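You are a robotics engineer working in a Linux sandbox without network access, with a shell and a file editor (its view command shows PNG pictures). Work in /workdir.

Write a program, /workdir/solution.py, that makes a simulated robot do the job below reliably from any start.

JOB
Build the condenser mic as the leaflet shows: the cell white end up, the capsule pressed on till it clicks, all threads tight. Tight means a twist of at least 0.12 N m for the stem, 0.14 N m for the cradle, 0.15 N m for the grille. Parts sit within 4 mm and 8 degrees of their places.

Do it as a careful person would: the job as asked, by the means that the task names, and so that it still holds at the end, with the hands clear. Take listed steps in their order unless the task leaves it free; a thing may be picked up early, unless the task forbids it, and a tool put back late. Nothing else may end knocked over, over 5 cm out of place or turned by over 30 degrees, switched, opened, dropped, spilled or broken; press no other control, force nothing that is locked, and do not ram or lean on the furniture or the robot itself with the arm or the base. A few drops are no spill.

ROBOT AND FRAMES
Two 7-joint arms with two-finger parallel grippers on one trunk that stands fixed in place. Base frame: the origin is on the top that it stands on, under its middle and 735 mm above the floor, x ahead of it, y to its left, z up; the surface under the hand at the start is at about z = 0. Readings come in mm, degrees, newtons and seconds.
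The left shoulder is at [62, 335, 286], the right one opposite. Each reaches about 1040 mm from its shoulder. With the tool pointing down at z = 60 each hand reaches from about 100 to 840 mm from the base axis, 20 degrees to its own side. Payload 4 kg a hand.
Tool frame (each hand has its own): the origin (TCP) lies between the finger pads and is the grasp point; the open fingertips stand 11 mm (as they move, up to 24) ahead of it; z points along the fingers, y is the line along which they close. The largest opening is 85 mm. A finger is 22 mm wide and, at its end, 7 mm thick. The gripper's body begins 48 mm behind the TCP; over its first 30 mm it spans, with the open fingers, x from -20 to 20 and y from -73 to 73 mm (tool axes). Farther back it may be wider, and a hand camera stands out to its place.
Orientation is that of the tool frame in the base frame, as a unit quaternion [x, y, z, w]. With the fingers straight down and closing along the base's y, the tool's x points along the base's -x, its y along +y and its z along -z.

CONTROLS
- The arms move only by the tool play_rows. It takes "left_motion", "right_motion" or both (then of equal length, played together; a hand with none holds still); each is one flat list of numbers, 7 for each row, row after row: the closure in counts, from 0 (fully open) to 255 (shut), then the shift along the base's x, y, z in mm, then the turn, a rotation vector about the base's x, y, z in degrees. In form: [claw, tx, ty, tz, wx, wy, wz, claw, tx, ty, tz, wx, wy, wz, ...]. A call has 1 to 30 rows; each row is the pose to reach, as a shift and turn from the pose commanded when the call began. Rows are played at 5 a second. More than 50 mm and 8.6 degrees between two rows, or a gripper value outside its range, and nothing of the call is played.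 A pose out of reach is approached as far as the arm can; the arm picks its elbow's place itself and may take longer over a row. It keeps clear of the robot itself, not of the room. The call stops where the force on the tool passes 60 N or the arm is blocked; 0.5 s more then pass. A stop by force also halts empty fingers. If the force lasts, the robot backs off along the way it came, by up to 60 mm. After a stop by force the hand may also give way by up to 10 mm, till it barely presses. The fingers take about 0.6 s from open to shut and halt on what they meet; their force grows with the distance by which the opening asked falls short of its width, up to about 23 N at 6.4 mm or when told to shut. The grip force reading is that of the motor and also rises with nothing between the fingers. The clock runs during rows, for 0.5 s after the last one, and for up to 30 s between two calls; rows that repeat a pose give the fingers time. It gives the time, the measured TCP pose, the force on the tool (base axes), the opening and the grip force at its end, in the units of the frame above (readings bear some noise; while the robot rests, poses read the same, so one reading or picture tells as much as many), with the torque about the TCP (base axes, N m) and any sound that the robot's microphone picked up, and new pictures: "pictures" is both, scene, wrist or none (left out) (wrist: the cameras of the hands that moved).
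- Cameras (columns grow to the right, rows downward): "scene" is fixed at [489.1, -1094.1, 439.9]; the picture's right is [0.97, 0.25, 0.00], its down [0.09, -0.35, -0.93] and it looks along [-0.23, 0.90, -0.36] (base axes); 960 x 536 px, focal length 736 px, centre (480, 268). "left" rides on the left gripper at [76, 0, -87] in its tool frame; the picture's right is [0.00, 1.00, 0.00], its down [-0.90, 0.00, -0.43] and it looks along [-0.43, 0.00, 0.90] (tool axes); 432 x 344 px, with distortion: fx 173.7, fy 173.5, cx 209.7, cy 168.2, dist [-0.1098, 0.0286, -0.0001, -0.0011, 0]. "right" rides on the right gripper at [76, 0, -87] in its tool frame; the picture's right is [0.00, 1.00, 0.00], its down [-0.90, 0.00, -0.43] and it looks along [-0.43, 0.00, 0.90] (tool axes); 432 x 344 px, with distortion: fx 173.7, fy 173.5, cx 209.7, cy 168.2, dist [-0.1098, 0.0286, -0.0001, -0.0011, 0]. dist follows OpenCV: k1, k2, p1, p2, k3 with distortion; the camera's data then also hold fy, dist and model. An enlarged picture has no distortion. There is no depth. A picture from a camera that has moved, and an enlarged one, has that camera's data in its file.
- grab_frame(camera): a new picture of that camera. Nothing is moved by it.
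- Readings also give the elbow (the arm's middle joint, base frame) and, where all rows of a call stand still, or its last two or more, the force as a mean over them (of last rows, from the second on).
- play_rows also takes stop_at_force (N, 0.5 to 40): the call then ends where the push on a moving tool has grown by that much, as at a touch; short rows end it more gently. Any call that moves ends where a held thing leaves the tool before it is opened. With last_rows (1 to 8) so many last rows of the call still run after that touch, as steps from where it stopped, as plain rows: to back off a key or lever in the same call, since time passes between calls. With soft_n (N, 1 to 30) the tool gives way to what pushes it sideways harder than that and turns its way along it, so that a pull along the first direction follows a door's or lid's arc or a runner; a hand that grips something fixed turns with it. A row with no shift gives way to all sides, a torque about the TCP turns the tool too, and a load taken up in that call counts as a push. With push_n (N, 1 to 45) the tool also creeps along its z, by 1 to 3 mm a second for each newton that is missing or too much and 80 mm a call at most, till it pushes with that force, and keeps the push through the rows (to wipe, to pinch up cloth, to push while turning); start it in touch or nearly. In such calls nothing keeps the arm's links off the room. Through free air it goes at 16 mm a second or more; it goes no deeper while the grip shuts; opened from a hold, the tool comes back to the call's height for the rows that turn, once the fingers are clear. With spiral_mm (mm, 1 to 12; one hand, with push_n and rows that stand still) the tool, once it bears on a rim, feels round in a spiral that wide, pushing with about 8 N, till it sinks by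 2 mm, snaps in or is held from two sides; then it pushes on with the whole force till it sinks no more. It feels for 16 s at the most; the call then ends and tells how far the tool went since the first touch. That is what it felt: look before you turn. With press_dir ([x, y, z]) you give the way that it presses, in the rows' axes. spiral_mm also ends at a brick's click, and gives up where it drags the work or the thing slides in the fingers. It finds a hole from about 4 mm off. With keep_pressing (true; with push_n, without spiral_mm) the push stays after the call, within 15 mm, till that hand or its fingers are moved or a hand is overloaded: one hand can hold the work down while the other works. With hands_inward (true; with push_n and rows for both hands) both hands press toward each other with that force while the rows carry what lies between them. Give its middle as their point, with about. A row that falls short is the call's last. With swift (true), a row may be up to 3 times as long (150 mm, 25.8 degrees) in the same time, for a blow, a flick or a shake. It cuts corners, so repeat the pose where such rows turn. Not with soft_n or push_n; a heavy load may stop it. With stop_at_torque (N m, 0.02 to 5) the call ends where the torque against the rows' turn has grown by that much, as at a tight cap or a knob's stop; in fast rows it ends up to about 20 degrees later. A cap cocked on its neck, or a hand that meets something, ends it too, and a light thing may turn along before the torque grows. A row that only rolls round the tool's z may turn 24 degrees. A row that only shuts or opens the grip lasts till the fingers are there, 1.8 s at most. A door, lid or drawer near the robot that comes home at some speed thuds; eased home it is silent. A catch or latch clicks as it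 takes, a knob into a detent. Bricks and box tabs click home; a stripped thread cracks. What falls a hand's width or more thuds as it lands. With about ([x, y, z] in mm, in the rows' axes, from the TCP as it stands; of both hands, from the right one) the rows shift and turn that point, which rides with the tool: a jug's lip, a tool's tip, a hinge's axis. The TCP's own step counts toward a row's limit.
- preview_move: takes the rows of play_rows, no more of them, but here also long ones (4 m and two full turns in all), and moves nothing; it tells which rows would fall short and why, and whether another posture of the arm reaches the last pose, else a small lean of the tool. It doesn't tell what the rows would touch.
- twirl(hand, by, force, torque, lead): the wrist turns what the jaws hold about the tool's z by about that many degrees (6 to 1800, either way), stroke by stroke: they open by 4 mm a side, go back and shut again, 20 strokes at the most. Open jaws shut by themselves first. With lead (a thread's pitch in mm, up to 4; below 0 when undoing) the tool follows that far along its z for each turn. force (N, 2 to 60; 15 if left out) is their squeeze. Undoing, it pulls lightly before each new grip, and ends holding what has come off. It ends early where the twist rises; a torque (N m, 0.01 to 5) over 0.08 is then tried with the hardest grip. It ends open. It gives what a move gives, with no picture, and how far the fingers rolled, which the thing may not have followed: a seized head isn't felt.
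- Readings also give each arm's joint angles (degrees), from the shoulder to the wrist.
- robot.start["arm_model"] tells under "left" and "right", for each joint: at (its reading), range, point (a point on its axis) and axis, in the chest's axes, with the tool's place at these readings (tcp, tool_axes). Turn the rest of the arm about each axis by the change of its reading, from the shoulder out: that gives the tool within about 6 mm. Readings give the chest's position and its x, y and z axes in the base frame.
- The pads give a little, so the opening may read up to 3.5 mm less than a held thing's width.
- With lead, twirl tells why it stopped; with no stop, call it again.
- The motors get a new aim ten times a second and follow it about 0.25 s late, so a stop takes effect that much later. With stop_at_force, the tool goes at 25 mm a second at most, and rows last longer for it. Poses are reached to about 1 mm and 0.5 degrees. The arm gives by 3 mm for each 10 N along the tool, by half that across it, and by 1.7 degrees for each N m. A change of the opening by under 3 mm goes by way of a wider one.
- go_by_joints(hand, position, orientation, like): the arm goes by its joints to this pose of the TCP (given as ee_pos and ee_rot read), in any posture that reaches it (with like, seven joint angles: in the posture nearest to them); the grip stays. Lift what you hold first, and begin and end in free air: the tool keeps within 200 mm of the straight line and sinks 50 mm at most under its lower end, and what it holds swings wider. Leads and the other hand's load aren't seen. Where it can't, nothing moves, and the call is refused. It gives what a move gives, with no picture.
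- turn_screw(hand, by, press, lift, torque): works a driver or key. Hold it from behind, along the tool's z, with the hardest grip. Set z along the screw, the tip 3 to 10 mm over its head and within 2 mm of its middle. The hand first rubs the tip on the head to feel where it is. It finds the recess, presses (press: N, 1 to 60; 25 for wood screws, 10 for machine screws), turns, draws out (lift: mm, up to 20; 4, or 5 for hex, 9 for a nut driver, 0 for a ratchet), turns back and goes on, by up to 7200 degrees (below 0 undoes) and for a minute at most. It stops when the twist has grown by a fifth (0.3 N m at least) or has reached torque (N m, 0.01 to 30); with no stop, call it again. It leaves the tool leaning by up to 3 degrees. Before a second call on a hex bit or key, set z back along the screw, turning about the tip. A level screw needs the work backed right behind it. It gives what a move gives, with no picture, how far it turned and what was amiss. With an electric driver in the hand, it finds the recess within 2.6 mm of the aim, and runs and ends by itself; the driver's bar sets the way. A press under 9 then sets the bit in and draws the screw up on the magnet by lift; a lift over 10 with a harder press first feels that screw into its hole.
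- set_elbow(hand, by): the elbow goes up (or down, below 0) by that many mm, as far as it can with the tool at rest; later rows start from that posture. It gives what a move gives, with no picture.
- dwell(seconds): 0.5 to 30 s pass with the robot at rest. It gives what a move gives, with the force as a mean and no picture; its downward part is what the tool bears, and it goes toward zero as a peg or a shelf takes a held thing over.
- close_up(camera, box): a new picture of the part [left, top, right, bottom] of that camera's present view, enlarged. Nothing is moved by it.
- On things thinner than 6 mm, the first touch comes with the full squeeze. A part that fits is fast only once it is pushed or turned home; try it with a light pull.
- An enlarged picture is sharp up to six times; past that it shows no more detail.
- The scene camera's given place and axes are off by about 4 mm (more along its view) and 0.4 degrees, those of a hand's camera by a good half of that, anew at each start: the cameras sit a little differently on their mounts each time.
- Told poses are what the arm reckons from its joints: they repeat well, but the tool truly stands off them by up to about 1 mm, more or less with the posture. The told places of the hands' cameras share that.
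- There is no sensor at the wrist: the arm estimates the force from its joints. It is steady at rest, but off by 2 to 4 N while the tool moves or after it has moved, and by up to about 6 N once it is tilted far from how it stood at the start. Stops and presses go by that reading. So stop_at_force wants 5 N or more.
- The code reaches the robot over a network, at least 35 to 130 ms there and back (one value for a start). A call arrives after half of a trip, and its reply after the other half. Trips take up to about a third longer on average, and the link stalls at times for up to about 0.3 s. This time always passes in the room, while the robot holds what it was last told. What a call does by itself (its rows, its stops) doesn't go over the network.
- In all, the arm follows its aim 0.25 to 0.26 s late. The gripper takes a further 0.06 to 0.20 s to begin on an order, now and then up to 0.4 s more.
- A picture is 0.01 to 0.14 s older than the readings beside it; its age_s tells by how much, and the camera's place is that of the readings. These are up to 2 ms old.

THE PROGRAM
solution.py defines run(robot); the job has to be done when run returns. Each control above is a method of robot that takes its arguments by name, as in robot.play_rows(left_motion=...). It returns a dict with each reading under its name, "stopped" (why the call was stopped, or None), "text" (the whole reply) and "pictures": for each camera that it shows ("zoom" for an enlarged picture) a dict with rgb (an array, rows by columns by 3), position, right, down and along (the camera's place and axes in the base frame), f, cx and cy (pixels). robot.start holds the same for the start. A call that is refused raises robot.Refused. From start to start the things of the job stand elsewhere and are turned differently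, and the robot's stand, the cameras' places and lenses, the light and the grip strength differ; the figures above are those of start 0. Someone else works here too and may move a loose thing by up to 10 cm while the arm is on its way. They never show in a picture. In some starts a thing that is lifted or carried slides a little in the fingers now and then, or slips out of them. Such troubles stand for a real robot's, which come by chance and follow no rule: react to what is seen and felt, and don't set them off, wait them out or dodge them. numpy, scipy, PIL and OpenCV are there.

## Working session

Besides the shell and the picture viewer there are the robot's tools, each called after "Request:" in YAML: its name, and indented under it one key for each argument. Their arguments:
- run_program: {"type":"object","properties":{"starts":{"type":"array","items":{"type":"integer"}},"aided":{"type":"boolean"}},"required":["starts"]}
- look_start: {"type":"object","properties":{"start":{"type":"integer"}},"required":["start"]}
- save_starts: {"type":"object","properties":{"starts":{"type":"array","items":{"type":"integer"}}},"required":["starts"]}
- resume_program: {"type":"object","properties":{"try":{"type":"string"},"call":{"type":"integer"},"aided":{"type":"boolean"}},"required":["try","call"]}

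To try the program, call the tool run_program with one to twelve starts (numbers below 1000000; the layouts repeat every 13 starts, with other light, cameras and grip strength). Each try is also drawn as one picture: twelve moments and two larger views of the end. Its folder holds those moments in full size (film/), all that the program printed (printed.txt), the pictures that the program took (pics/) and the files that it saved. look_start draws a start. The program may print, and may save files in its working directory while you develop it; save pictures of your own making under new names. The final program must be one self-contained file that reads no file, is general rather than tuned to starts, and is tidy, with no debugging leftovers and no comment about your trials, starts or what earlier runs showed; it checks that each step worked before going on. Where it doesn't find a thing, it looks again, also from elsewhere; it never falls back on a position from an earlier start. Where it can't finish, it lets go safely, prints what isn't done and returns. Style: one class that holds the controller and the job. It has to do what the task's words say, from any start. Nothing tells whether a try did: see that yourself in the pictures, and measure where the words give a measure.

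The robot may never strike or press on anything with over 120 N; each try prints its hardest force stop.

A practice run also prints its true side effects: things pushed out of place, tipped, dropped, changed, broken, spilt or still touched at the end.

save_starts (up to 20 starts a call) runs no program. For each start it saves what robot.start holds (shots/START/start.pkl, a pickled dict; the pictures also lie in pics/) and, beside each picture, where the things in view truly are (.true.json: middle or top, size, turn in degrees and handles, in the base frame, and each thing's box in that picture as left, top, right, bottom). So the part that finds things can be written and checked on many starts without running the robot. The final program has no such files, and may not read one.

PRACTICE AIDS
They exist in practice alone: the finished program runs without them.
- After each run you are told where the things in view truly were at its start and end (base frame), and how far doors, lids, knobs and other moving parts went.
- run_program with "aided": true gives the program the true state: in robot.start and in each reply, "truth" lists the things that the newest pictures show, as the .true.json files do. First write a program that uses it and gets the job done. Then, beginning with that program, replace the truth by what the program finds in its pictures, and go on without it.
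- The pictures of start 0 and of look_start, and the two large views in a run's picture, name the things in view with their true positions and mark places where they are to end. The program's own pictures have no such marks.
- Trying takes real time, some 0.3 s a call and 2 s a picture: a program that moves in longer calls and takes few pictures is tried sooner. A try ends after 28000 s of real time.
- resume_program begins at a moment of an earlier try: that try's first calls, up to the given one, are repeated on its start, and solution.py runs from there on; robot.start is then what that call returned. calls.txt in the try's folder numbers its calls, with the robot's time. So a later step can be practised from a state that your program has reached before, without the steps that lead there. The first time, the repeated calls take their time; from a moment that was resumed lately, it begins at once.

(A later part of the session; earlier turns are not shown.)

```bash
cd /workdir/dev; cat src/50_motion.py
```

```text
# ---------------------------------------------------------------------------------------------
# The controller and the job
# ---------------------------------------------------------------------------------------------
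Setback = RuntimeError  # a step went wrong in a way that a fresh look and another attempt may mend


class MicBuilder:
    """Controls the robot and does the job."""

    def __init__(self, robot):
        self.robot = robot
        self.state = dict(robot.start)
        chest, chest_axes = np.array(self.state["chest position"]), np.array(self.state["chest axes"])
        self.arms = {h: arm_from(robot.start["arm_model"][h], chest, chest_axes) for h in HANDS}
        self.aim = {h: self.pose(h) for h in HANDS}  # the commanded poses
        self.width = dict.fromkeys(HANDS, OPEN)  # the commanded openings
        self.load = dict.fromkeys(HANDS)  # what each hand holds, in its tool frame
        self.cameras = {h: thing_at("camera", CAMERA.offset, turn(CAMERA.turn)) for h in HANDS}
        self.wood = {}  # the table's tones in each camera
        self.random = np.random.default_rng(1)
        self.hand = None  # the hand that worked last
        self.board = None
        self.things = {}  # the foot, the leaflet and the parts by name, as last seen
        self.heaps = []  # solids for all else on the table
        self.put_on = []  # the parts that are on the foot
        self.unseen = set()  # those of them that were only felt to go in
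        self.turned = dict.fromkeys(STEPS, 0.0)  # how far each has been screwed down
        self.idle_twists = {name: [] for name in THREADS}  # the readings while each ran freely
        self.clicked = False  # whether the capsule's catch has been heard to take
        self.popped = False  # and to let go again
        self.vantages = itertools.cycle((-20, -90, 40))  # how far across the board surveys are made

    # -----------------------------------------------------------------------------------------
    # Readings and plain moves
    # -----------------------------------------------------------------------------------------
    def call(self, control, **arguments):
        try:
            reply = getattr(self.robot, control)(**arguments)
        except self.robot.Refused as refusal:
            raise Setback(f"{control} was refused: {refusal}") from None
        self.state.update(reply)
        heard = " ".join(line for line in reply["text"].splitlines() if line.startswith("heard"))
        for sound in re.findall("snap|click|pop", heard):
            self.popped = sound == "pop"
            self.clicked |= not self.popped and "cell" in self.put_on
        return reply

    def pose(self, hand):
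        return (np.array(self.state[hand + "_ee_pos"]),
                Rotation.from_quat(self.state[hand + "_ee_rot"]).as_matrix())

    def posture(self, hand):
        return np.array(self.state[hand + "_joint angles"])

    def opening(self, hand):
        return self.state[hand + "_opening"]

    def twist(self, hand):
        """The torque that resists a tightening turn."""
        return self.state[hand + "_torque"][2]

    def carried(self, hand):
        """What a hand holds, in the base frame."""
        return out_of_frame(self.load[hand], *self.pose(hand))

    def shift(self, hand, by=(0, 0, 0), roll=(0, 0, 0), step=25.0, turn_step=8.0, rows=1, **options):
        """Shifts and turns the tool along a straight line. Tells whether it went all the way."""
        by, roll = np.array(by, float), np.array(roll, float)
        count = max(rows, int(np.ceil(max(norm(by) / step, norm(roll) / turn_step))))
        claw = float(np.clip(3 * (OPEN - self.width[hand]), 0, 255))
        while count:
            now = min(count, 30)
            part_by, part_roll = by * now / count, roll * now / count
            motion = [float(value) for t in np.arange(1, now + 1) / now
                      for value in (claw, *(t * part_by), *(t * part_roll))]
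            reply = self.call("play_rows", pictures="none", **{hand + "_motion": motion}, **options)
            if reply["stopped"] or "out of reach" in reply["text"] or "push_n" in options:
                self.aim[hand] = self.pose(hand)
                return False
            position, axes = self.aim[hand]
            self.aim[hand] = position + part_by, turn(part_roll) @ axes
            by, roll, count = by - part_by, roll - part_roll, count - now
        return True

    def glide(self, hand, position, axes, **options):
        """Goes straight to a pose. Tells whether it got there."""
        start, start_axes = self.aim[hand]
        return self.shift(hand, position - start, turn_between(start_axes, axes), **options)

    def settle(self, hand, position, axes):
        """Goes to a pose through free air and takes out what the arm lags behind its aim."""
        if not self.glide(hand, position, axes, step=15):
            raise Setback(f"the {hand} hand was stopped in free air")
        for _ in range(3):
            here, here_axes = self.pose(hand)
            roll = turn_between(here_axes, axes)
            if norm(position - here) < 0.3 and norm(roll) < 0.25:
                break
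            self.shift(hand, np.clip(position - here, -2, 2), np.clip(roll, -1, 1))

    def lower(self, hand, by, force=6.0, step=1.5):
        """Goes down gently till the push has grown by `force`. Tells how far it got."""
        start = self.pose(hand)[0][2]
        self.shift(hand, -by * UP, step=step, stop_at_force=force)
        return start - self.pose(hand)[0][2]

    def grip(self, hand, width):
        self.width[hand] = float(np.clip(width, 0, OPEN))
        self.shift(hand)

    def close_on(self, hand, name):
        """Shuts the fingers and checks that the part is between them."""
        self.grip(hand, 0)
        self.shift(hand)
        self.check_grip(hand, name)

    def check_grip(self, hand, name):
        if not -3.6 < self.opening(hand) - GRIPS[name].width < 2:
            self.load[hand] = None
            raise Setback(f"the {name} is not between the fingers")

    def let_go(self, hand, name):
        """Opens the fingers. A part that could topple first comes to rest between them."""
        if name in ("cell", "filter"):
            self.grip(hand, GRIPS[name].width + 3.5)
            self.shift(hand, rows=3)
        self.grip(hand, GRIPS[name].width + PLAY)
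        self.load[hand] = None

    def back_off(self, hand, by=HOVER):
        self.shift(hand, -by * self.pose(hand)[1][:, 2], step=20)

    # -----------------------------------------------------------------------------------------
    # What is in the way
    # -----------------------------------------------------------------------------------------
    def on_board(self, x, y, z=BOARD_TOP):
        """A point given along and across the board, with y toward the leaflet."""
        return self.board.base + self.board.axes @ (x, y, z)

    def in_holder(self, name):
        base, rotation = HOLDERS[name]
        return out_of_frame(thing_at(name, base, turn(rotation)), self.board.base, self.board.axes)

    def floor(self):
        table = [box((0, 0, -500), np.eye(3), (3000, 3000, 500))]
        return table + (solids_of(self.board)[:1] if self.board else [])

    def arm_solids(self, hand, posture):
        position, axes, points, _ = forward(self.arms[hand], posture)
        upper, fore = unit(points[3] - points[1]), unit(points[5] - points[3])
        spread = self.opening(hand) / 2
        blocks = [((0, 0, -3), (12, spread + 14, 27)), ((0, 0, -55), (20, max(spread + 35, 60), 40)),
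                  ((22, 0, -125), (76, 48, 42))]
        return [rod(points[1] - 50 * upper, points[3] + 50 * upper, LINK_RADIUS),
                rod(points[3], points[5] + 50 * fore, LINK_RADIUS),
                rod(points[5], position - 140 * axes[:, 2], LINK_RADIUS),
                *(box(position + axes @ centre, axes, half) for centre, half in blocks)]

    def scenery(self, without=()):
        """Solids for the robot's trunk and all that stands on the table."""
        solids = TRUNK + [rod(arm.shoulder * (1, 1, 0), arm.shoulder - 40 * UP, 48)
                          for arm in self.arms.values()]
        solids += self.heaps + (solids_of(self.board)[1:] if self.board else [])
        return solids + [solid for name, thing in self.things.items() if name not in without
                         for solid in solids_of(thing)]

    def obstacles(self, hand, without=(), parked=False):
        """All that an arm must keep clear of, with the other arm where it is or parked."""
        other = OTHER[hand]
        posture = self.parking_posture(other) if parked else self.posture(other)
        solids = self.scenery(without) + self.arm_solids(other, posture)
        if self.board:
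            solids.append(box(self.on_board(0, WALL + 500), self.board.axes, (3000, 500, 3000)))
        if self.board and "leaflet" not in self.things:
            solids.append(box(self.on_board(0, 360, 0), self.board.axes, (400, 200, 270)))
        return solids

    def carried_balls(self, hand):
        balls = hand_balls(self.opening(hand))
        return np.vstack([balls, balls_of(self.load[hand])]) if self.load[hand] else balls

    def postures_gap(self, hand, postures, solids, balls):
        """The least gap of the whole arm from the solids, and of the hand from its upper arm."""
        position, axes, points, _ = forward(self.arms[hand], postures)
        cloud = placed(balls[:, :3], position, axes)
        shoulder, upper = points[:, 1, None], (points[:, 3] - points[:, 1])[:, None]
        along = np.clip(np.sum((cloud - shoulder) * upper, -1) / np.sum(upper ** 2, -1), 0, 1)
        own = (norm(cloud - shoulder - along[..., None] * upper) - balls[:, 3]).min(1) - 48
        return np.minimum.reduce([own, gap(solids, cloud, balls[:, 3]),
                                  gap(solids, link_balls(points), LINK_RADIUS)])

    def postures_for(self, hand, positions, axes):
        """For a stack of poses: the better of the wrist's two postures, and its room to the ends."""
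        plain, plain_room = inverse(self.arms[hand], positions, axes)
        other, other_room = inverse(self.arms[hand], positions, axes, flipped=True)
        flip = (plain_room < 0) & (other_room > plain_room) | (
            (np.abs(plain[:, 4]) > 110) & (other_room > 0))
        return np.where(flip[:, None], other, plain), np.where(flip, other_room, plain_room)

    def tips_gap(self, positions, axes, width, solids=None):
        """How far the fingertips stay from solids, or else from the ground, in a stack of poses."""
        tips = hand_balls(width)[:6, :3]
        return gap(solids or self.floor(), placed(np.vstack([tips, tips * (1, -1, 1)]), positions, axes), 0)

    def hardship(self, hand, positions, axes, width, solids, lift=LIFT):
        """How awkward each grasp pose is to reach along the fingers and to leave upward.

        It is infinite where the arm can't do that or something is in the way.
        """
        shut = self.tips_gap(positions, axes, width, solids + self.floor())
        cost = np.where(shut > 1, 0.3 * angle_between(axes[:, :, 2], -UP) + 10 / np.maximum(shut, 1), np.inf)
        balls, first = hand_balls(min(width + PLAY, OPEN)), np.zeros((len(cost), 7))
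        for back, up in ((0, 0), (HOVER, 0), (HOVER / 3, 0), (0, lift)):
            live = np.flatnonzero(cost < np.inf)
            if len(live):
                postures, room = self.postures_for(
                    hand, positions[live] - back * axes[live, :, 2] + up * UP, axes[live])
                if back == up == 0:
                    first[live] = postures
                    cost[live] += 0.2 * np.maximum(np.abs(postures[:, 4]) - 60, 0) + 15 * (postures[:, 5] < 0)
                smooth = (room > 0) & (np.abs(postures - first[live]).max(1) < 50)
                cost[live[~smooth]] = np.inf
                live, postures, room = live[smooth], postures[smooth], room[smooth]
            if len(live):
                free = self.postures_gap(hand, postures, solids, balls)
                cost[live] += np.where(free > 2.5, 40 / (np.maximum(free, 2.5) - 1) + 20 / (room + 2), np.inf)
                body = balls[balls[:, 2] < -20]
                cost[live[self.postures_gap(hand, postures, self.floor(), body) < 1]] = np.inf
        return cost

    # -----------------------------------------------------------------------------------------
    # Long moves
    # -----------------------------------------------------------------------------------------
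    def route(self, hand, goal):
        """Postures that lead to `goal` by straight runs of the joints, clear of everything."""
        arm, start = self.arms[hand], self.posture(hand)
        solids, balls = self.floor() + self.obstacles(hand), self.carried_balls(hand)
        ends = np.array([start, goal])
        end_gaps = self.postures_gap(hand, ends, solids, balls)
        end_places = forward(arm, ends)[0]

        @functools.cache
        def is_clear(a, b):
            run = np.linspace(nodes[a], nodes[b], int(np.abs(nodes[a] - nodes[b]).max() / 2) + 3)
            away = norm(forward(arm, run)[0][:, None] - end_places)
            wanted = np.minimum(25, (np.minimum(end_gaps - 1.5, 0.7 * end_gaps) + 0.1 * away).min(1))
            return all(np.all(self.postures_gap(hand, run[::skip], solids, balls) > wanted[::skip])
                       for skip in (6, 1))

        nodes = ends
        for extra in (0, 40, 120, 300):
            share = self.random.choice([0, 0, 0.5, 1, 1], (extra, 1))
            more = start + share * (goal - start)
            more += self.random.random((extra, 1)) * (
                self.random.normal(size=(extra, 7)) * (20, 25, 0, 30, 25, 25, 10) - (0, 40, 0, 20, 0, 0, 0))
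            more = np.clip(more, arm.limits[:, 0] + 8, arm.limits[:, 1] - 8)
            if extra:
                nodes = np.vstack([nodes, more[self.postures_gap(hand, more, solids, balls) > 12]])
            cost = norm(nodes[:, None] - nodes) + 40
            queue, reached = [(cost[0, 1], 0.0, (0,))], set()
            while queue:
                _, so_far, path = heapq.heappop(queue)
                last = path[-1]
                if last in reached or (last and not is_clear(path[-2], last)):
                    continue
                if last == 1:
                    return nodes[list(path)]
                reached.add(last)
                for n in set(range(len(nodes))) - reached:
                    total = so_far + cost[last, n]
                    heapq.heappush(queue, (total + (n != 1) * 1.5 * cost[n, 1], total, path + (n,)))
        raise Setback(f"no clear way for the {hand} arm")

    def swing(self, hand, start, end, pose=None, splits=2):
        """One straight run of the joints, taken in halves where the robot refuses the whole."""
        position, axes = pose or forward(self.arms[hand], end)[:2]
        try:
            reply = self.call("go_by_joints", hand=hand, position=position.tolist(), like=end.tolist(),
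                              orientation=Rotation.from_matrix(axes).as_quat().tolist())
        except Setback:
            if not splits:
                raise
            self.swing(hand, start, (start + end) / 2, None, splits - 1)
            return self.swing(hand, (start + end) / 2, end, pose, splits - 1)
        self.aim[hand] = self.pose(hand) if reply["stopped"] else (position, axes)
        if self.load[hand]:
            self.check_grip(hand, self.load[hand].name)
        if reply["stopped"]:
            raise Setback(f"the {hand} arm was stopped on its way")

    def travel(self, hand, goal, pose=None):
        """Takes the arm to a posture (and exactly to `pose`, if given) by its joints."""
        route = self.route(hand, goal)
        stops = [route[0]]
        for a, b in zip(route, route[1:]):
            track = forward(self.arms[hand], np.linspace(a, b, 9))[0]
            off_line = track - np.linspace(track[0], track[-1], 9)
            bulge = max(norm(off_line).max() / 100, (track[[0, -1], 2].min() - track[:, 2].min()) / 20)
            stops += list(np.linspace(a, b, int(np.ceil(np.sqrt(max(bulge, 1)))) + 1)[1:])
        for start, end in zip(stops, stops[1:]):
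            self.swing(hand, start, end, pose if end is stops[-1] else None)

    def travel_to(self, hand, positions, axes, penalty=0.0):
        """Goes to the handiest of some poses, and tells which."""
        positions = np.broadcast_to(positions, (len(axes), 3))
        postures, room = self.postures_for(hand, positions, axes)
        free = self.postures_gap(hand, postures, self.floor() + self.obstacles(hand), self.carried_balls(hand))
        cost = 0.1 * np.abs(postures - self.posture(hand)).max(1) + np.maximum(30 - free, 0) + penalty
        cost[(room < 0) | (free < 1)] = np.inf
        best = cost.argmin()
        if cost[best] == np.inf:
            raise Setback(f"the {hand} arm finds no clear pose")
        self.travel(hand, postures[best], (positions[best].copy(), axes[best]))
        return best

    def parking_posture(self, hand):
        """The arm stood up, out of the other's way."""
        arm = self.arms[hand]
        toward = self.board.base - arm.shoulder if self.board else (1, 0)
        posture = np.array([np.degrees(np.arctan2(toward[1], toward[0])), -5, 0, 35, 0, 15, 0]) * arm.signs
        posture[6] = np.clip(self.posture(hand)[6], -100, 100)
        return posture

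    def work_with(self, hand):
        """Gives a hand the table to itself."""
        self.hand, other = hand, OTHER[hand]
        if self.pose(other)[0][2] < 1000:
            self.travel(other, self.parking_posture(other))
```

```bash
cd /workdir/dev; cat src/60_look.py
```

```text
    # -----------------------------------------------------------------------------------------
    # Looking
    # -----------------------------------------------------------------------------------------
    def pixel_of(self, hand, point):
        """Where a point shows in the hand camera's own, distorted picture."""
        lens, camera = self.robot.start["pictures"][hand], out_of_frame(self.cameras[hand], *self.pose(hand))
        local = (point - camera.base) @ camera.axes
        slope = local[:2] / max(local[2], 1)
        bend = min(slope @ slope, 3)
        return (lens["cx"], lens["cy"]) + lens["f"] * slope * (1 + lens["dist"][0] * bend + lens["dist"][1] * bend ** 2)

    def snap(self, hand, pixel, zoom, masked=True):
        """An enlarged view from a hand's camera."""
        half = PICTURE / 2 / zoom
        middle = np.clip(pixel, half, PICTURE - half)
        frame = [int(round(side)) for side in (*(middle - half), *(middle + half))]
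        picture = self.call("close_up", camera=hand, box=frame)["pictures"]["zoom"]
        camera = out_of_frame(self.cameras[hand], *self.pose(hand))
        view = view_of(picture, camera.base, camera.axes)
        if masked:
            paint(view, view.blind, finger_solids(*self.pose(hand), self.opening(hand)))
        return view

    def look(self, hand, point, reach, behind=()):
        """A view of all within `reach` of a point, blind where the things `behind` may hide it."""
        far = norm(point - out_of_frame(self.cameras[hand], *self.pose(hand)).base)
        view = self.snap(hand, self.pixel_of(hand, point), np.clip(0.9 * far / reach, 1.3, 6))
        paint(view, view.blind, [solid for thing in behind for solid in solids_of(thing)], margin=1.5)
        return view

    def look_around(self, hand):
        """Views of all that the camera sees past the fingers."""
        return [self.snap(hand, (u, v), 3) for v in (55, 160) for u in (72, 210, 348)]

    def calibrate(self, hand):
        """Finds how the camera sits on its mount from where it sees the open fingers."""
        self.grip(hand, OPEN)
        position, axes = self.pose(hand)
        views = [self.snap(hand, self.pixel_of(hand, position + side * axes[:, 1]), 5, masked=False)
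                 for side in (-45, 45)]
        fingers = refine(thing_at("fingers", position, axes), views, (3, 3, 3, 0.25, 0.25, 0.25),
                         blurs=(4, 3, 2, 1.2, 0.7, 0.4, 0.2, 0.1, 0.1), pivot=views[0].eye)
        if fingers.support < 0.5:
            raise Setback(f"the {hand} camera doesn't see its fingers well")
        self.cameras[hand] = into_frame(thing_at("camera", views[0].eye, views[0].axes), fingers.base, fingers.axes)

    def glimpse_board(self):
        """Finds the board roughly, from where the cameras are."""
        picture = self.call("grab_frame", camera="scene")["pictures"]["scene"]
        scene = view_of(picture, np.array(picture["position"]),
                        np.array([picture["right"], picture["down"], picture["along"]]).T)
        views = [scene] + [self.snap(hand, PICTURE / 2, 1.02) for hand in HANDS]
        return find_board([add_colours(view, wood_tones([view])) for view in views])

    def colour_in(self, hand, views, without):
        """Readies views for a search: adds their colours and masks what is known to be there."""
        if hand not in self.wood:
            self.wood[hand] = wood_tones(views + [self.snap(hand, PICTURE / 2, 1.02)])
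        for view in views:
            add_colours(view, self.wood[hand])
            self.mask_known(view, without)
        return views

    def mask_known(self, view, without):
        """Masks what is known to be in a view, but not the ring's bar and the foot: a part may lie on them."""
        view.known, on_foot = view.blind.copy(), np.zeros_like(view.blind)
        foot = solids_of(self.things["foot"])[:1] if "foot" in self.things else []
        grounds = np.array([solid.centre for solid in solids_of(self.board)[-1:] + foot])
        paint(view, view.known, [s for s in self.scenery(without) if norm(s.centre - grounds).min() > 1], margin=2)
        if "leaflet" in self.things:
            paint(view, view.known, solids_of(self.things["leaflet"]), margin=4)
        paint(view, on_foot, foot if "foot" not in without else [], margin=2)
        view.odds[on_foot > 0] *= [finish not in ("dark", "bore") for finish in FINISHES]

    def view_from_above(self, x, y):
        """Views of the table round a place by the board, from whichever hand can stand over it."""
        yaws = np.tile([0, -20, 20, -40, 40, -70, 70], 6)
        stands = [(0, 0, 330), (0, 40, 350), (0, -40, 330), (0, 80, 400), (-50, 40, 350), (50, 40, 350)]
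        positions = placed(np.repeat(stands, 7, 0) + (x, y, 0), self.board.base, self.board.axes)
        axes = self.board.axes @ fingers_down(90 + yaws)
        penalty = np.abs(yaws) + 30 * (np.arange(len(yaws)) // 7)
        hand = min(HANDS, key=lambda h: np.min(penalty + 40 * (h != self.hand)
                                               + 1000 * (self.postures_for(h, positions, axes)[1] < 0)))
        self.work_with(hand)
        self.grip(hand, OPEN)
        self.travel_to(hand, positions, axes, penalty)
        return self.colour_in(hand, self.look_around(hand), without=STEPS)

    def survey(self):
        """Looks over the whole table and finds everything that isn't on the foot yet."""
        for name in set(STEPS) - set(self.put_on):
            self.things.pop(name, None)
        along = (190, 0, -190) if self.hand != "left" else (-190, 0, 190)
        y = next(self.vantages)
        views = [view for x in along for view in self.view_from_above(x, y)]
        if "foot" not in self.things:
            self.find_fixtures(views)
        loose = [name for name in ("filter",) + LOOSE if name not in self.put_on]
        for view in views:
            self.mask_known(view, without=loose)
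        for name in sorted(loose, key=lambda name: name not in HOLDERS):
            if name in HOLDERS:
                self.note(refine(self.in_holder(name), views, (2, 2, 0, 0, 0, 2)))
            if name not in self.things:
                self.search(name, views, self.on_board(0, -10, 0), (380, 250))
            for view in views:
                paint(view, view.known, solids_of(self.things[name]) if name in self.things else [], 1.5)

    def find_fixtures(self, views):
        """Finds the board, the leaflet, the foot and whatever else is big."""
        board = find_board(views)
        leaflet = board and find_leaflet(views, board)
        if not leaflet or board.support < 0.4:
            raise Setback("the board and the leaflet were not found")
        self.board, self.things["leaflet"] = board, leaflet
        if not self.note(find_foot(views, board, self.places_round(board.base, (280, 130)), board.axes)):
            raise Setback("the foot was not found")
        board.foot = self.things["foot"]
        for view in views:
            self.mask_known(view, without=())
            paint(view, view.known, solids_of(board.foot) + solids_of(self.in_holder("filter")), 2)
        self.heaps = find_heaps(views, board)

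    def note(self, fit):
        """Takes a fitted pose for true if the pictures bear it out."""
        if fit and fit.support > 0.3:
            self.things[fit.name] = fit
            return True
        return False

    def places_round(self, middle, reach):
        """A grid on the table, within some reach of a point along and across the board."""
        return placed(grid(*(np.arange(-r, r + 1, 4) for r in reach)), middle * (1, 1, 0), self.board.axes)

    def search(self, name, views, middle, reach):
        """Seeks a part round a place. The ring is the same either way up."""
        views, places = showing(views, middle, norm(reach) + 50), self.places_round(middle, reach)
        fit = find_by_colour(name, views, self.board, places)
        if name == "body" and not (fit and fit.support > 0.45):
            fit = max(filter(None, [fit, find_by_edges(name, views, self.board, places)]),
                      key=lambda each: each.evidence, default=None)
        return self.note(end_for_end(fit) if name == "ring" and fit and fit.axes[2, 2] < 0 else fit)

    def refit(self, hand, name):
        """Looks closely at where a loose part should be. Tells whether it is there."""
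        thing = self.things[name]
        if name == "filter":
            view = self.look(hand, thing.base - 25 * thing.axes[:, 1], 75)
            return self.note(refine(thing, [view], (2, 2, 0.5, 0.5, 0.5, 2)))
        view = self.look(hand, middle_of(thing), norm(size_of(name) * (1, 0.5)) + 8)
        fit = fit_at_rest(thing, [view], self.board)
        for shift in (0, -7, 7) if abs(thing.axes[2, 2]) < 0.7 else ():
            other = fit_at_rest(end_for_end(thing, shift), [view], self.board)
            fit = other if other.support > 1.25 * fit.support else fit
        return self.note(fit)

    def confirm(self, hand, name):
        """Makes sure that a loose part is still about where it was, and else seeks it nearby."""
        last = self.things[name]
        is_seen = self.refit(hand, name)
        if self.things[name].axes[:, 2] @ last.axes[:, 2] < 0:
            raise Setback(f"the {name} lies the other way round")
        if not is_seen or norm(middle_of(self.things[name]) - middle_of(last)) > 8:
            del self.things[name]
            self.seek_nearby(hand, name, middle_of(last))
            raise Setback(f"the {name} was not where it had been")

    def seek_nearby(self, hand, name, last):
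        views = self.colour_in(hand, self.look_around(hand), without=[name])
        return self.search(name, views, last, (140, 140))

    def refit_load(self, hand):
        """Measures how a part sits in the fingers. Tells whether that could be seen."""
        self.check_grip(hand, self.load[hand].name)
        held, (position, axes) = self.carried(hand), self.pose(hand)
        if held.name == "filter":
            views = [self.look(hand, held.base, 48), self.look(hand, end_of(held)[0], 25)]
            fit = fit_filter_in_hand(held, views, position, axes)
        else:
            views = [self.look(hand, middle_of(held), norm(size_of(held.name) * (1, 0.5)) + 12)]
            fit = fit_in_hand(held, views, position, axes)
        if fit.support > 0.25:
            is_reversed = held.name == "cell" and not is_white_end_up(fit, views[0])
            self.load[hand] = into_frame(end_for_end(fit) if is_reversed else fit, position, axes)
        return fit.support > 0.25

    def slant_of_load(self, hand):
        """How far the held part's axis is off the line of the fingers."""
        return angle_between(end_of(self.load[hand])[1], -UP)

    def tips_on_load(self, hand):
        """How high the fingertips stand on the held part."""
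        return self.load[hand].base[2] - tip_reach(GRIPS[self.load[hand].name].width)

    def sits_well(self, hand):
        """Whether a part can be put on as it is held: about straight, and with the fingertips out of the way."""
        name = self.load[hand].name
        lowest = {"cell": 17, "capsule": -4, "ring": -7}.get(name, 0)
        return name == "filter" or self.slant_of_load(hand) < 20 and self.tips_on_load(hand) > lowest

    def check_load(self, hand):
        if not self.refit_load(hand) or not self.sits_well(hand):
            raise Setback(f"the {self.load[hand].name} sits amiss in the fingers")

    def move_mic(self, by):
        for part in ["foot"] + self.put_on:
            self.things[part].base = self.things[part].base + by

    def seek_mic(self, hand):
        """Looks from higher up for where the foot stands now."""
        stack, foot = ["foot"] + self.put_on, self.things["foot"]
        self.shift(hand, 90 * UP)
        views = self.colour_in(hand, self.look_around(hand), without=stack)
        fit = find_foot(views, self.board, self.places_round(foot.base, (140, 140)), foot.axes)
        if fit and fit.support > 0.3:
            self.move_mic(fit.base - foot.base)
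            foot.axes = fit.axes

    def check_mount(self, hand, name, socket=False):
        """Measures where the foot or a part on it stands, and moves the whole mic's place with it."""
        thing, stack = self.things[name], ["foot"] + self.put_on
        before = [self.things[part] for part in stack[stack.index(name) + 1:]]
        shape = thing
        if name == "body" and stack[-1] == "ring":
            shape, before = thing_at("head", thing.base, thing.axes), []
        before += [self.carried(hand)] if self.load[hand] else []
        if name == "foot":
            views = [self.look(hand, thing.base + 15 * UP, 70, before),
                     self.look(hand, thing.base + 30 * UP + socket * thing.axes @ SOCKET, 30, before)]
        else:
            views = [self.look(hand, thing.base + (size_of(shape.name)[1] - 15) * UP, size_of(name)[0] + 18, before)]
        starts = [thing_at(shape.name, shape.base + by, shape.axes) for by in (0, *2.5 * ring_of(5))]
        fit = max((refine(start, views, (3, 3, 0.1, 0, 0, 3 * (name == "foot"))) for start in starts),
                  key=lambda each: each.support)
        if socket:
            rim = thing_at("socket", fit.base, fit.axes)
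            fit.base = refine(rim, views[1:], (1, 1, 0, 0, 0, 0), (0.7, 0.4, 0.2)).base
        if fit.support < 0.25:
            self.seek_mic(hand)
            raise Setback(f"the {name} is not where it should be")
        self.move_mic(fit.base - thing.base)
        thing.axes = fit.axes
        self.unseen.discard(name)

    def is_in_place(self, hand, name):
        """Whether a part is seen to stand in its place."""
        seat = self.things[name]
        if name == "filter":
            view = self.look(hand, seat.base, 50, [self.things[part] for part in self.put_on if part != name])
            fit = refine(seat, [view], (0.3, 0.3, 1, 3, 3, 2), (5, 3, 2, 1.2, 0.7, 0.4, 0.2), end_of(seat)[0])
            points, _, _, sure, _ = edge_clues(view, fit, 0.4)
            shaft = sure[points[:, 2] < seat.base[2] - 40]
            fit.support = min(fit.support, shaft.sum() / (len(shaft) + 1))
        else:
            view = self.look(hand, seat.base + (size_of(name)[1] - 5) * UP, size_of(name)[0] + 20)
            fit = refine(seat, [view], (0.5, 0.5, 4, 0, 0, 0))
        return fit.support > 0.25 and norm(fit.base - seat.base) < (8 if name == "filter" else 4)

    def look_from(self, hand, sides):
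        """Rolls the hand till its camera is on one of some sides, given as turns from the foot's x, the best first."""
        axes = self.things["foot"].axes @ fingers_down(sides)
        self.travel_to(hand, self.aim[hand][0], axes, 20 * np.arange(len(sides)))

    def inspect(self, hand, name):
        """Checks from above a part that was put on, if need be from two sides, and else seeks it on the table."""
        if name == "filter":
            self.look_from(hand, (90, 70, 110, -90))
        if self.is_in_place(hand, name):
            return
        camera = self.pose(hand)[1][:, 0] @ self.things["foot"].axes
        self.look_from(hand, np.degrees(np.arctan2(camera[1], camera[0])) + np.array([45, -45]))
        if self.is_in_place(hand, name):
            return
        seat = self.things[name]
        self.put_on.remove(name)
        self.survey()
        if name in self.things:
            self.turned[name] = 0.0
            raise Setback(f"the {name} did not stay on")
        self.things[name] = seat
        self.put_on.append(name)
        self.unseen.add(name)
```

```bash
cd /workdir/dev; cat src/70_handle.py src/80_job.py
```

```text
    # -----------------------------------------------------------------------------------------
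    # Choosing grasps and places
    # -----------------------------------------------------------------------------------------
    def seat_of(self, name, height):
        """A part in its place on the foot, with its lower end at a height over the foot's underside."""
        foot = self.things["foot"]
        if name == "filter":
            axes = foot.axes @ turn((90, 0, 0))
            return thing_at(name, foot.base + foot.axes @ SOCKET + height * UP - axes @ FILTER_TIP, axes)
        base = self.things[STEPS[name].on].base
        return thing_at(name, (*base[:2], foot.base[2] + height), np.eye(3))

    def grasp_hardship(self, hand, thing, grasps, without=()):
        """How awkward each of a stack of grasps on a thing is, with the other arm parked."""
        solids = self.obstacles(hand, without=[thing.name, *without], parked=True)
        positions, axes = on_thing(thing, *grasps)
        return self.hardship(hand, positions.reshape(-1, 3), axes.reshape(-1, 3, 3),
                             GRIPS[thing.name].width, solids).reshape(positions.shape[:-1])

    def pick_cost(self, hand, thing, grasps):
        """How awkward each of a stack of grasps is, and how far the arms have to go for it."""
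        postures = self.postures_for(hand, *on_thing(thing, *grasps))[0]
        return (self.grasp_hardship(hand, thing, grasps) + 20 * (hand != self.hand)
                + 0.05 * np.abs(postures - self.posture(hand)).max(1))

    def seat_hardship(self, hand, name, grasps):
        """How awkward each of a stack of grasps is when the part is put on."""
        mic = [] if name == "filter" else ["foot"] + self.put_on
        return self.grasp_hardship(hand, self.seat_of(name, STEPS[name].ends), grasps, mic)

    def direct_plans(self, thing):
        """Plans to take an upright part from above with a hand that can also put it on."""
        plans, grasps = [], top_grasps(thing.name)
        for hand in HANDS if end_of(thing)[1][2] > 0.997 else ():
            at_seat = self.seat_hardship(hand, thing.name, grasps)
            if thing.name != "filter":
                at_seat = np.repeat(at_seat.reshape(-1, SPINS).min(1), SPINS)
                rise = grasps[0][:, 2] + tip_reach(GRIPS[thing.name].width) * grasps[1][:, 2, 2]
                at_seat[SPINS:] += 15 + 4 * (rise[SPINS:] - rise[0])
            cost = self.pick_cost(hand, thing, grasps) + at_seat
            plans.append(Record(cost=cost.min(), hand=hand, grasp=[part[cost.argmin()] for part in grasps], goal=None))
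        return [plan for plan in plans if plan.cost < np.inf]

    def free_spots(self, name):
        """Open places on the board, the roomiest first, from where a hand can put the part on."""
        spots = placed(grid(np.arange(-220, 221, 20), (-45, -20, 5, 30), BOARD_TOP).reshape(-1, 3),
                       self.board.base, self.board.axes)
        room = np.minimum(gap(self.scenery(without=[name]), spots[:, None] + [[0, 0, 10], [0, 0, 60]], 0), 85)
        room -= norm(spots - self.board.base) / 20
        chosen = []
        for spot in spots[np.argsort(-room)][:np.sum(room > 35)]:
            if all(norm(spot - other) > 65 for other in chosen) and len(chosen) < 5:
                if self.direct_plans(thing_at(name, spot, np.eye(3))):
                    chosen.append(spot)
        return chosen

    def moving_plans(self, thing, spots, directions):
        """Plans, the best first, to take a round part and set it on a spot with its axis in some direction."""
        name, width = thing.name, GRIPS[thing.name].width
        goals = [thing_at(name, resting_bases(name, self.board, spot, axes), axes)
                 for spot in spots for axes in axes_along(directions)]
        positions, axes, weakness = slanted_grasps(name)
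        over_goal = self.tips_gap(*on_thing(goals[0], *spun(positions, axes, 4)), width).max(-1, keepdims=True)
        positions, axes = spun(positions, axes, SPINS)
        over = np.minimum(self.tips_gap(*on_thing(thing, positions, axes), width), over_goal)
        weakness = np.where(over > 1, weakness[..., None] + 4 * np.maximum(3 - over, 0), np.inf)
        rows, spins = np.nonzero(np.isfinite(weakness.min(1)))
        chosen = rows, weakness.argmin(1)[rows, spins], spins
        grasps, plans = (positions[chosen], axes[chosen]), []
        for hand in HANDS if len(rows) else ():
            pick = self.pick_cost(hand, thing, grasps) + weakness[chosen]
            ranked = np.argsort(pick)[:np.isfinite(pick).sum()]
            best = ranked[np.unique(rows[ranked], return_index=True)[1]]
            unspun = [part[rows[best], chosen[1][best], 0] for part in (positions, axes)]
            for goal in goals if len(best) else ():
                cost = pick[best, None] + self.grasp_hardship(hand, goal, spun(*unspun, 12))
                i, spin = np.unravel_index(cost.argmin(), cost.shape)
                turned = goal.axes @ turn((30 * spin - 360 / SPINS * spins[best[i]]) * UP)
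                plans.append(Record(cost=cost.min(), hand=hand, grasp=[part[best[i]] for part in grasps],
                                    goal=thing_at(name, goal.base, turned)))
        return sorted((plan for plan in plans if plan.cost < np.inf), key=lambda plan: plan.cost)

    def turning_plan(self, thing, spots, moves):
        """The first of at most so many moves that leave a part upright on a free spot, or None."""
        directions = (UP[None], ring_of(8) @ self.board.axes.T, -UP[None])[moves - 1]
        best = None
        for plan in self.moving_plans(thing, spots, directions)[:8]:
            then = Record(cost=0) if moves == 1 else self.turning_plan(plan.goal, spots, moves - 1)
            plan.cost += then.cost + 20 if then else np.inf
            best = plan if plan.cost < (best.cost if best else np.inf) else best
            if best and moves != 2:
                break
        return best

    def plan_for(self, name):
        """How to take a part: to put it on at once, or to stand it up on a free spot first."""
        thing = self.things[name]
        plans = self.direct_plans(thing)
        if name != "filter" and all(plan.cost > 70 for plan in plans) and (spots := self.free_spots(name)):
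            plans += filter(None, [self.turning_plan(thing, spots, 1)])
            for moves in (2, 3):
                plans = plans or list(filter(None, [self.turning_plan(thing, spots, moves)]))
        if not plans:
            del self.things[name]
            raise Setback(f"no hand can take the {name} where it is")
        return min(plans, key=lambda plan: plan.cost)

    # -----------------------------------------------------------------------------------------
    # Taking and setting down
    # -----------------------------------------------------------------------------------------
    def reach_in(self, hand, name, position, axes, back):
        """Lines the open fingers up some way back from a grasp pose, and feels their way there."""
        self.settle(hand, position - back * axes[:, 2], axes)
        if not self.shift(hand, back * axes[:, 2], step=4, stop_at_force=8):
            self.shift(hand, -1.5 * axes[:, 2])
            if norm(self.pose(hand)[0] - position) > 3.5:
                raise Setback(f"the fingers met something on their way to the {name}")

    def take(self, hand, name, grasp):
        """Picks a part up, with a look from afar and another just before the fingers reach it."""
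        def grasp_pose(back):
            tool = out_of_frame(thing_at("tool", *grasp), self.things[name].base, self.things[name].axes)
            return tool.base - back * tool.axes[:, 2], tool.axes

        tip = tip_reach(GRIPS[name].width)
        clear = min(tip - ((shell_of(name) - grasp[0]) @ grasp[1])[:, 2].min() + 8, HOVER)
        self.work_with(hand)
        self.grip(hand, GRIPS[name].width + PLAY)
        position, axes = grasp_pose(HOVER)
        self.travel_to(hand, position, axes[None])
        self.confirm(hand, name)
        self.settle(hand, *grasp_pose(clear))
        self.confirm(hand, name)
        # The flat ring leaves the pads so little to hold that their tips may graze the ground.
        self.reach_in(hand, name, *grasp_pose(-1 if name == "ring" else 0), clear)
        held = into_frame(self.things[name], *self.pose(hand))
        self.close_on(hand, name)
        self.load[hand] = centred(held)
        del self.things[name]
        self.shift(hand, 12 * UP, step=4)
        self.shift(hand, (LIFT - 12) * UP, step=15)
        self.check_grip(hand, name)

    def set_down(self, hand, goal):
        """Sets the held part down in a pose at rest and lets go of it."""
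        position, axes = tool_poses(self.load[hand], goal.base + LIFT * UP, goal.axes)
        self.travel_to(hand, position, axes[None])
        height = 8 if self.refit_load(hand) and goal.name != "filter" else 32
        now = self.carried(hand)
        axes = turn_onto(end_of(now)[1], end_of(goal)[1]) @ now.axes
        self.settle(hand, *tool_poses(self.load[hand], goal.base + height * UP, axes))
        self.lower(hand, height + 8, force=5, step=1)
        self.check_grip(hand, goal.name)
        middle = middle_of(self.carried(hand))
        self.let_go(hand, goal.name)
        self.things[goal.name] = thing_at(goal.name, resting_bases(goal.name, self.board, middle, goal.axes), goal.axes)
        self.back_off(hand)
        self.confirm(hand, goal.name)

    def grasps_as_held(self, hand, count):
        """The hand's present grasp on its load, turned round the load's axis in so many steps."""
        held = self.load[hand]
        return spun(-held.base @ held.axes, held.axes.T, count)

    def put_aside(self, hand):
        """Puts the held part in its holder or on a free spot, upright if the grasp allows that.

        Where the fingertips stand out below it, it is let go as low as they permit.
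        """
        name, grasps = self.load[hand].name, self.grasps_as_held(hand, 12)
        if name == "filter":
            return self.set_down(hand, self.in_holder(name))
        goals = [self.in_holder(name)] if name in HOLDERS else []
        goals += [thing_at(name, resting_bases(name, self.board, spot, axes), axes)
                  for axes, spot in itertools.product(axes_along([UP, *ring_of(8), -UP]), self.free_spots(name))]
        for goal in goals:
            short = 1.5 - self.tips_gap(*on_thing(goal, *grasps), GRIPS[name].width).max()
            goal.base += np.clip(short, 0, 14) * UP
            cost = self.grasp_hardship(hand, goal, grasps)
            if cost.min() < np.inf:
                return self.set_down(hand, thing_at(name, goal.base, goal.axes @ turn(30 * cost.argmin() * UP)))
        raise Setback(f"there is no place to set the {name} down")

    def fetch(self, name):
        """Ends with a hand holding the part from above, and tells which."""
        if self.load[self.hand]:
            return self.hand
        for _ in range(4):
            if name not in self.things:
                self.survey()
            if name not in self.things:
                raise Setback(f"the {name} is nowhere to be seen")
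            plan = self.plan_for(name)
            self.take(plan.hand, name, plan.grasp)
            if not plan.goal:
                return plan.hand
            self.set_down(plan.hand, plan.goal)
        raise Setback(f"the {name} could not be stood up")

    # -----------------------------------------------------------------------------------------
    # Putting parts on
    # -----------------------------------------------------------------------------------------
    def line_up(self, hand, height):
        """Holds the part upright over its place, with its lower end at a height over the foot's underside."""
        now = self.carried(hand)
        seat = self.seat_of(now.name, height)
        axes = seat.axes if now.name == "filter" else turn_onto(now.axes[:, 2], UP) @ now.axes
        self.settle(hand, *tool_poses(self.load[hand], seat.base, axes))

    def height_held(self, hand):
        return end_of(self.carried(hand))[0][2] - self.things["foot"].base[2]

    def travel_over_seat(self, hand, name, grasps, height, aside=0.0):
        """Goes to the handiest of some grasps on a part, as if that stood at a height over its place."""
        positions, axes = on_thing(self.seat_of(name, height), *grasps)
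        penalty = np.minimum(self.seat_hardship(hand, name, grasps), 1e3)
        if name in THREADS:
            wrists = self.postures_for(hand, positions, axes)[0][:, 6]
            penalty += 0.3 * np.abs(self.tightening_way(hand) * wrists + STROKE / 2)
        return self.travel_to(hand, positions + aside, axes, penalty)

    def bring(self, hand, name):
        """Carries the held part over its place and measures both.

        The filter's dark tip only shows against the board, so that is measured beside the foot.
        """
        step = STEPS[name]
        if name == "filter":
            aside = 0.6 * self.things["foot"].axes @ SOCKET
            self.travel_over_seat(hand, name, self.grasps_as_held(hand, 1), step.meets + 14, aside)
        else:
            self.travel_over_seat(hand, name, self.grasps_as_held(hand, 24), step.meets + 45)
        self.check_load(hand)
        self.check_mount(hand, step.on, socket=name == "filter")
        self.line_up(hand, step.meets + 14)
        if name != "filter":
            self.check_load(hand)

    def insert(self, hand, name):
        """Lowers the held part into its place, feeling for the way in if it lands on the rim.

        Tells whether the grip is straight and deep enough to go on with.
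        """
        step = STEPS[name]
        self.bring(hand, name)
        self.line_up(hand, step.meets + 3)
        self.lower(hand, step.meets - step.rests + 9)
        if self.height_held(hand) > step.inside:
            self.shift(hand, rows=2, push_n=10, spiral_mm=2 if name == "grille" else 3)
            dragged = (end_of(self.carried(hand))[0] - end_of(self.seat_of(name, 0))[0]) * (1, 1, 0)
            self.move_mic(dragged * (norm(dragged) > 3))
        self.check_grip(hand, name)
        if self.height_held(hand) > step.inside:
            raise Setback(f"the {name} did not go in")
        if name == "grille" and self.popped:
            raise Setback("the capsule came off its catch")
        firm = (name in THREADS or name == "capsule") and (
            norm(self.load[hand].base[:2]) < 1 and self.slant_of_load(hand) < 1.5
            and abs(self.tips_on_load(hand) - GRIPS[name].tips[0]) < 2.5)
        self.load[hand] = None
        self.things[name] = self.seat_of(name, step.rests if name in THREADS else step.ends)
        self.put_on.append(name)
        return firm

    def press_home(self, hand):
        """Presses the capsule on till it clicks."""
        for _ in range(3):
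            if self.popped or not self.clicked:
                self.lower(hand, 8, force=12, step=1)
        if not self.clicked:
            raise Setback("the capsule did not click")
        self.popped = False

    def tightening_way(self, hand):
        """Whether the last joint's reading grows (1) or falls (-1) as the tool rolls clockwise."""
        _, axes, _, joint_axes = forward(self.arms[hand], self.posture(hand))
        return np.sign(joint_axes[6] @ axes[:, 2])

    def wrist_room(self, hand):
        """How far the wrist can still roll clockwise."""
        return WRIST_END - self.tightening_way(hand) * self.posture(hand)[6]

    def turn_thread(self, hand, name, angle, push=0.0, **options):
        """Turns the held part clockwise, following its thread down. Tells whether it went all the way."""
        before = self.pose(hand)[1]
        went = self.shift(hand, -(THREADS[name].pitch * angle / 360 + push) * UP,
                          angle * self.aim[hand][1][:, 2], turn_step=22, **options)
        rolled = turn_between(before, self.pose(hand)[1]) @ before[:, 2]
        self.turned[name] += angle if went else (rolled + 30) % 360 - 30
        return went

    def make_room(self, hand, name, wanted):
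        """Takes a new grip on a thread, farther back, unless the wrist has room to turn as far as wanted."""
        if self.wrist_room(hand) < wanted:
            back = min(WRIST_END + STROKE / 2 - self.wrist_room(hand), STROKE)
            self.let_go(hand, name)
            self.shift(hand, roll=-back * self.aim[hand][1][:, 2], turn_step=22)
            self.close_on(hand, name)

    def turn_left(self, name):
        """How far a thread has still to be turned to reach its seat."""
        return 360 * (STEPS[name].rests - STEPS[name].ends) / THREADS[name].pitch - self.turned[name]

    def run_down(self, hand, name):
        """Screws the held part down in quick strokes to just short of its seat."""
        for count in range(15):
            if self.turn_left(name) < 40:
                return
            stroke = np.clip(min(self.turn_left(name) - 30, self.wrist_room(hand)), 1, STROKE)
            if not self.turn_thread(hand, name, stroke, push=0.7 * (count == 0), stop_at_torque=0.4):
                self.shift(hand, rows=3)
                if self.twist(hand) > 0.3:
                    return
            self.idle_twists[name].append(self.twist(hand))
            self.make_room(hand, name, np.clip(self.turn_left(name) + 30, 0, STROKE - 30))

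    def tighten(self, hand, name):
        """Turns on in small steps till the twist leaps, or stays up, far beyond the readings' scatter."""
        thread, twists = THREADS[name], []
        idle = np.mean(self.idle_twists[name] + [0.0])
        for _ in range(int(450 / thread.creep)):
            self.make_room(hand, name, thread.creep)
            self.turn_thread(hand, name, thread.creep)
            twists.append(self.twist(hand) - idle)
            lasting = len(twists) > 5 and np.mean(twists[-6:]) > thread.twist
            if twists[-1] > 0.43 or lasting and self.turn_left(name) < 0:
                return
        raise Setback(f"the {name} does not get tight")

    def body_holds(self, hand):
        """Poses in which a hand holds the body from the side, clear of the other's turns, and their hardship."""
        body, tip = self.things["body"], tip_reach(GRIPS["body"].width)
        axes = np.array([turn((0, slant, 0)) @ fingers_down(yaw) for slant in (90, 80, 70, 60) for yaw in (0, 180)])
        positions, axes = spun(46 * UP + (12 - tip) * axes[:, :, 2], axes, 36)
        positions, axes = body.base + positions.reshape(-1, 3), axes.reshape(-1, 3, 3)
        solids = self.obstacles(hand, without=["body", "cell", "capsule", "ring", "grille"], parked=True)
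        solids += [rod(body.base + low * UP, body.base + (low + 200) * UP, radius)
                   for low, radius in ((102, 42), (122, 68), (205, 110))]
        above = self.postures_for(OTHER[hand], body.base + np.outer((130, 200), UP), fingers_down([0, 0]))[0]
        solids += [rod(*forward(self.arms[OTHER[hand]], posture)[2][[joint, joint + 2]], LINK_RADIUS + 40)
                   for posture in above for joint in (1, 3)]
        return positions, axes, self.hardship(hand, positions, axes, GRIPS["body"].width + 6, solids, lift=0)

    def hold_body(self):
        """Has a hand grip the body from the side, so that it can't turn in the cradle. Tells which."""
        holds = {hand: self.body_holds(hand) for hand in HANDS}
        costs = {hand: holds[hand][2].min() + self.seat_hardship(OTHER[hand], "grille", top_grasps("grille")).min()
                 for hand in HANDS}
        hand = min(HANDS, key=costs.get)
        if costs[hand] == np.inf:
            raise Setback("no hand can hold the body")
        positions, axes, cost = holds[hand]
        self.work_with(hand)
        self.grip(hand, GRIPS["body"].width + 6 + PLAY)
        i = self.travel_to(hand, positions - HOVER * axes[:, :, 2], axes, cost)
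        position = positions[i] - self.things["body"].base
        self.check_mount(hand, "body")
        self.reach_in(hand, "body", self.things["body"].base + position, axes[i], 45)
        self.close_on(hand, "body")
        return hand

    def regrip(self, hand, name):
        """Takes hold, from straight above, of a part that is on the foot already."""
        grasps, height = top_grasps(name), STEPS[name].ends
        if name in THREADS:
            height += THREADS[name].pitch * max(self.turn_left(name), 0) / 360
        self.things[name] = self.seat_of(name, height)
        self.grip(hand, GRIPS[name].width + PLAY)
        i = self.travel_over_seat(hand, name, [part[:SPINS] for part in grasps], height + HOVER)
        self.check_mount(hand, name)
        self.reach_in(hand, name, *on_thing(self.seat_of(name, height), grasps[0][i], grasps[1][i]), 35)
        self.close_on(hand, name)

    def fasten(self, hand, name, firm):
        """Presses or screws a part home. The grille needs the other hand to hold the body."""
        holder = None
        if name == "grille" or not firm:
            if self.width[hand] == 0:
                self.let_go(hand, name)
                self.back_off(hand)
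            if name == "grille":
                holder = self.hold_body()
                hand = OTHER[holder]
            self.regrip(hand, name)
        if name in THREADS:
            self.run_down(hand, name)
            self.tighten(hand, name)
        else:
            self.press_home(hand)
        self.things[name] = self.seat_of(name, STEPS[name].ends)
        self.let_go(hand, name)
        if holder:
            self.let_go(holder, "body")
            self.back_off(holder)
        self.hand = hand

    def mount(self, name):
        """Does one step of the leaflet, or what is left of it."""
        if name == "grille" and name not in self.put_on and self.popped:
            self.recover()
            self.mount("capsule")
        firm = name not in self.put_on and self.insert(self.fetch(name), name)
        if name in THREADS or name == "capsule" and (self.popped or not self.clicked):
            self.fasten(self.hand, name, firm)
        else:
            self.let_go(self.hand, name)
        self.back_off(self.hand)
        self.inspect(self.hand, name)

    def recover(self, keep=()):
        """Gets the hands clear after a setback. Only a part named in `keep` stays in the hand."""
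        for hand in sorted(HANDS, key=lambda hand: self.pose(hand)[1][2, 2]):
            if self.load[hand]:
                name = self.load[hand].name
                self.shift(hand, np.clip(STEPS[name].meets + 30 - self.height_held(hand), 0, 70) * UP, step=8)
                self.check_grip(hand, name)
                if name not in keep or not self.sits_well(hand):
                    self.put_aside(hand)
            elif self.pose(hand)[0][2] < 300:
                self.grip(hand, max(self.width[hand], self.opening(hand) + PLAY * (self.width[hand] == 0)))
                self.back_off(hand, 60)

    def persist(self, action, *arguments):
        """Tries an action till it works, recovering from setbacks. Tells whether it did."""
        for attempt in range(7):
            try:
                if attempt:
                    self.recover(keep=STEPS if attempt % 2 else ["filter"])
                action(*arguments)
                return True
            except Setback as setback:
                print(f"Setback: {setback}.")
            if self.state["time_s"] > TIME_LIMIT:
                break
        return False

    def get_bearings(self):
        for hand in HANDS:
            self.calibrate(hand)
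        self.board = self.glimpse_board()
        if not self.board:
            raise Setback("the board was not found")
        self.hand = min(HANDS, key=lambda hand: norm(self.arms[hand].shoulder - self.board.base))
        self.survey()

    def withdraw(self):
        for hand in HANDS:
            self.work_with(hand)

    def build(self):
        left = list(STEPS)
        if self.persist(self.get_bearings):
            while left and self.persist(self.mount, left[0]):
                left.pop(0)
        if left:
            self.persist(self.recover)
        if self.popped and "capsule" not in left:
            left.insert(0, "capsule")
        self.persist(self.withdraw)
        if self.unseen:
            print("Felt to go in, but not seen in place: " + ", ".join(sorted(self.unseen)) + ".")
        print("Not done: " + ", ".join(left) + "." if left else "The microphone is built.")


def run(robot):
    MicBuilder(robot).build()
```

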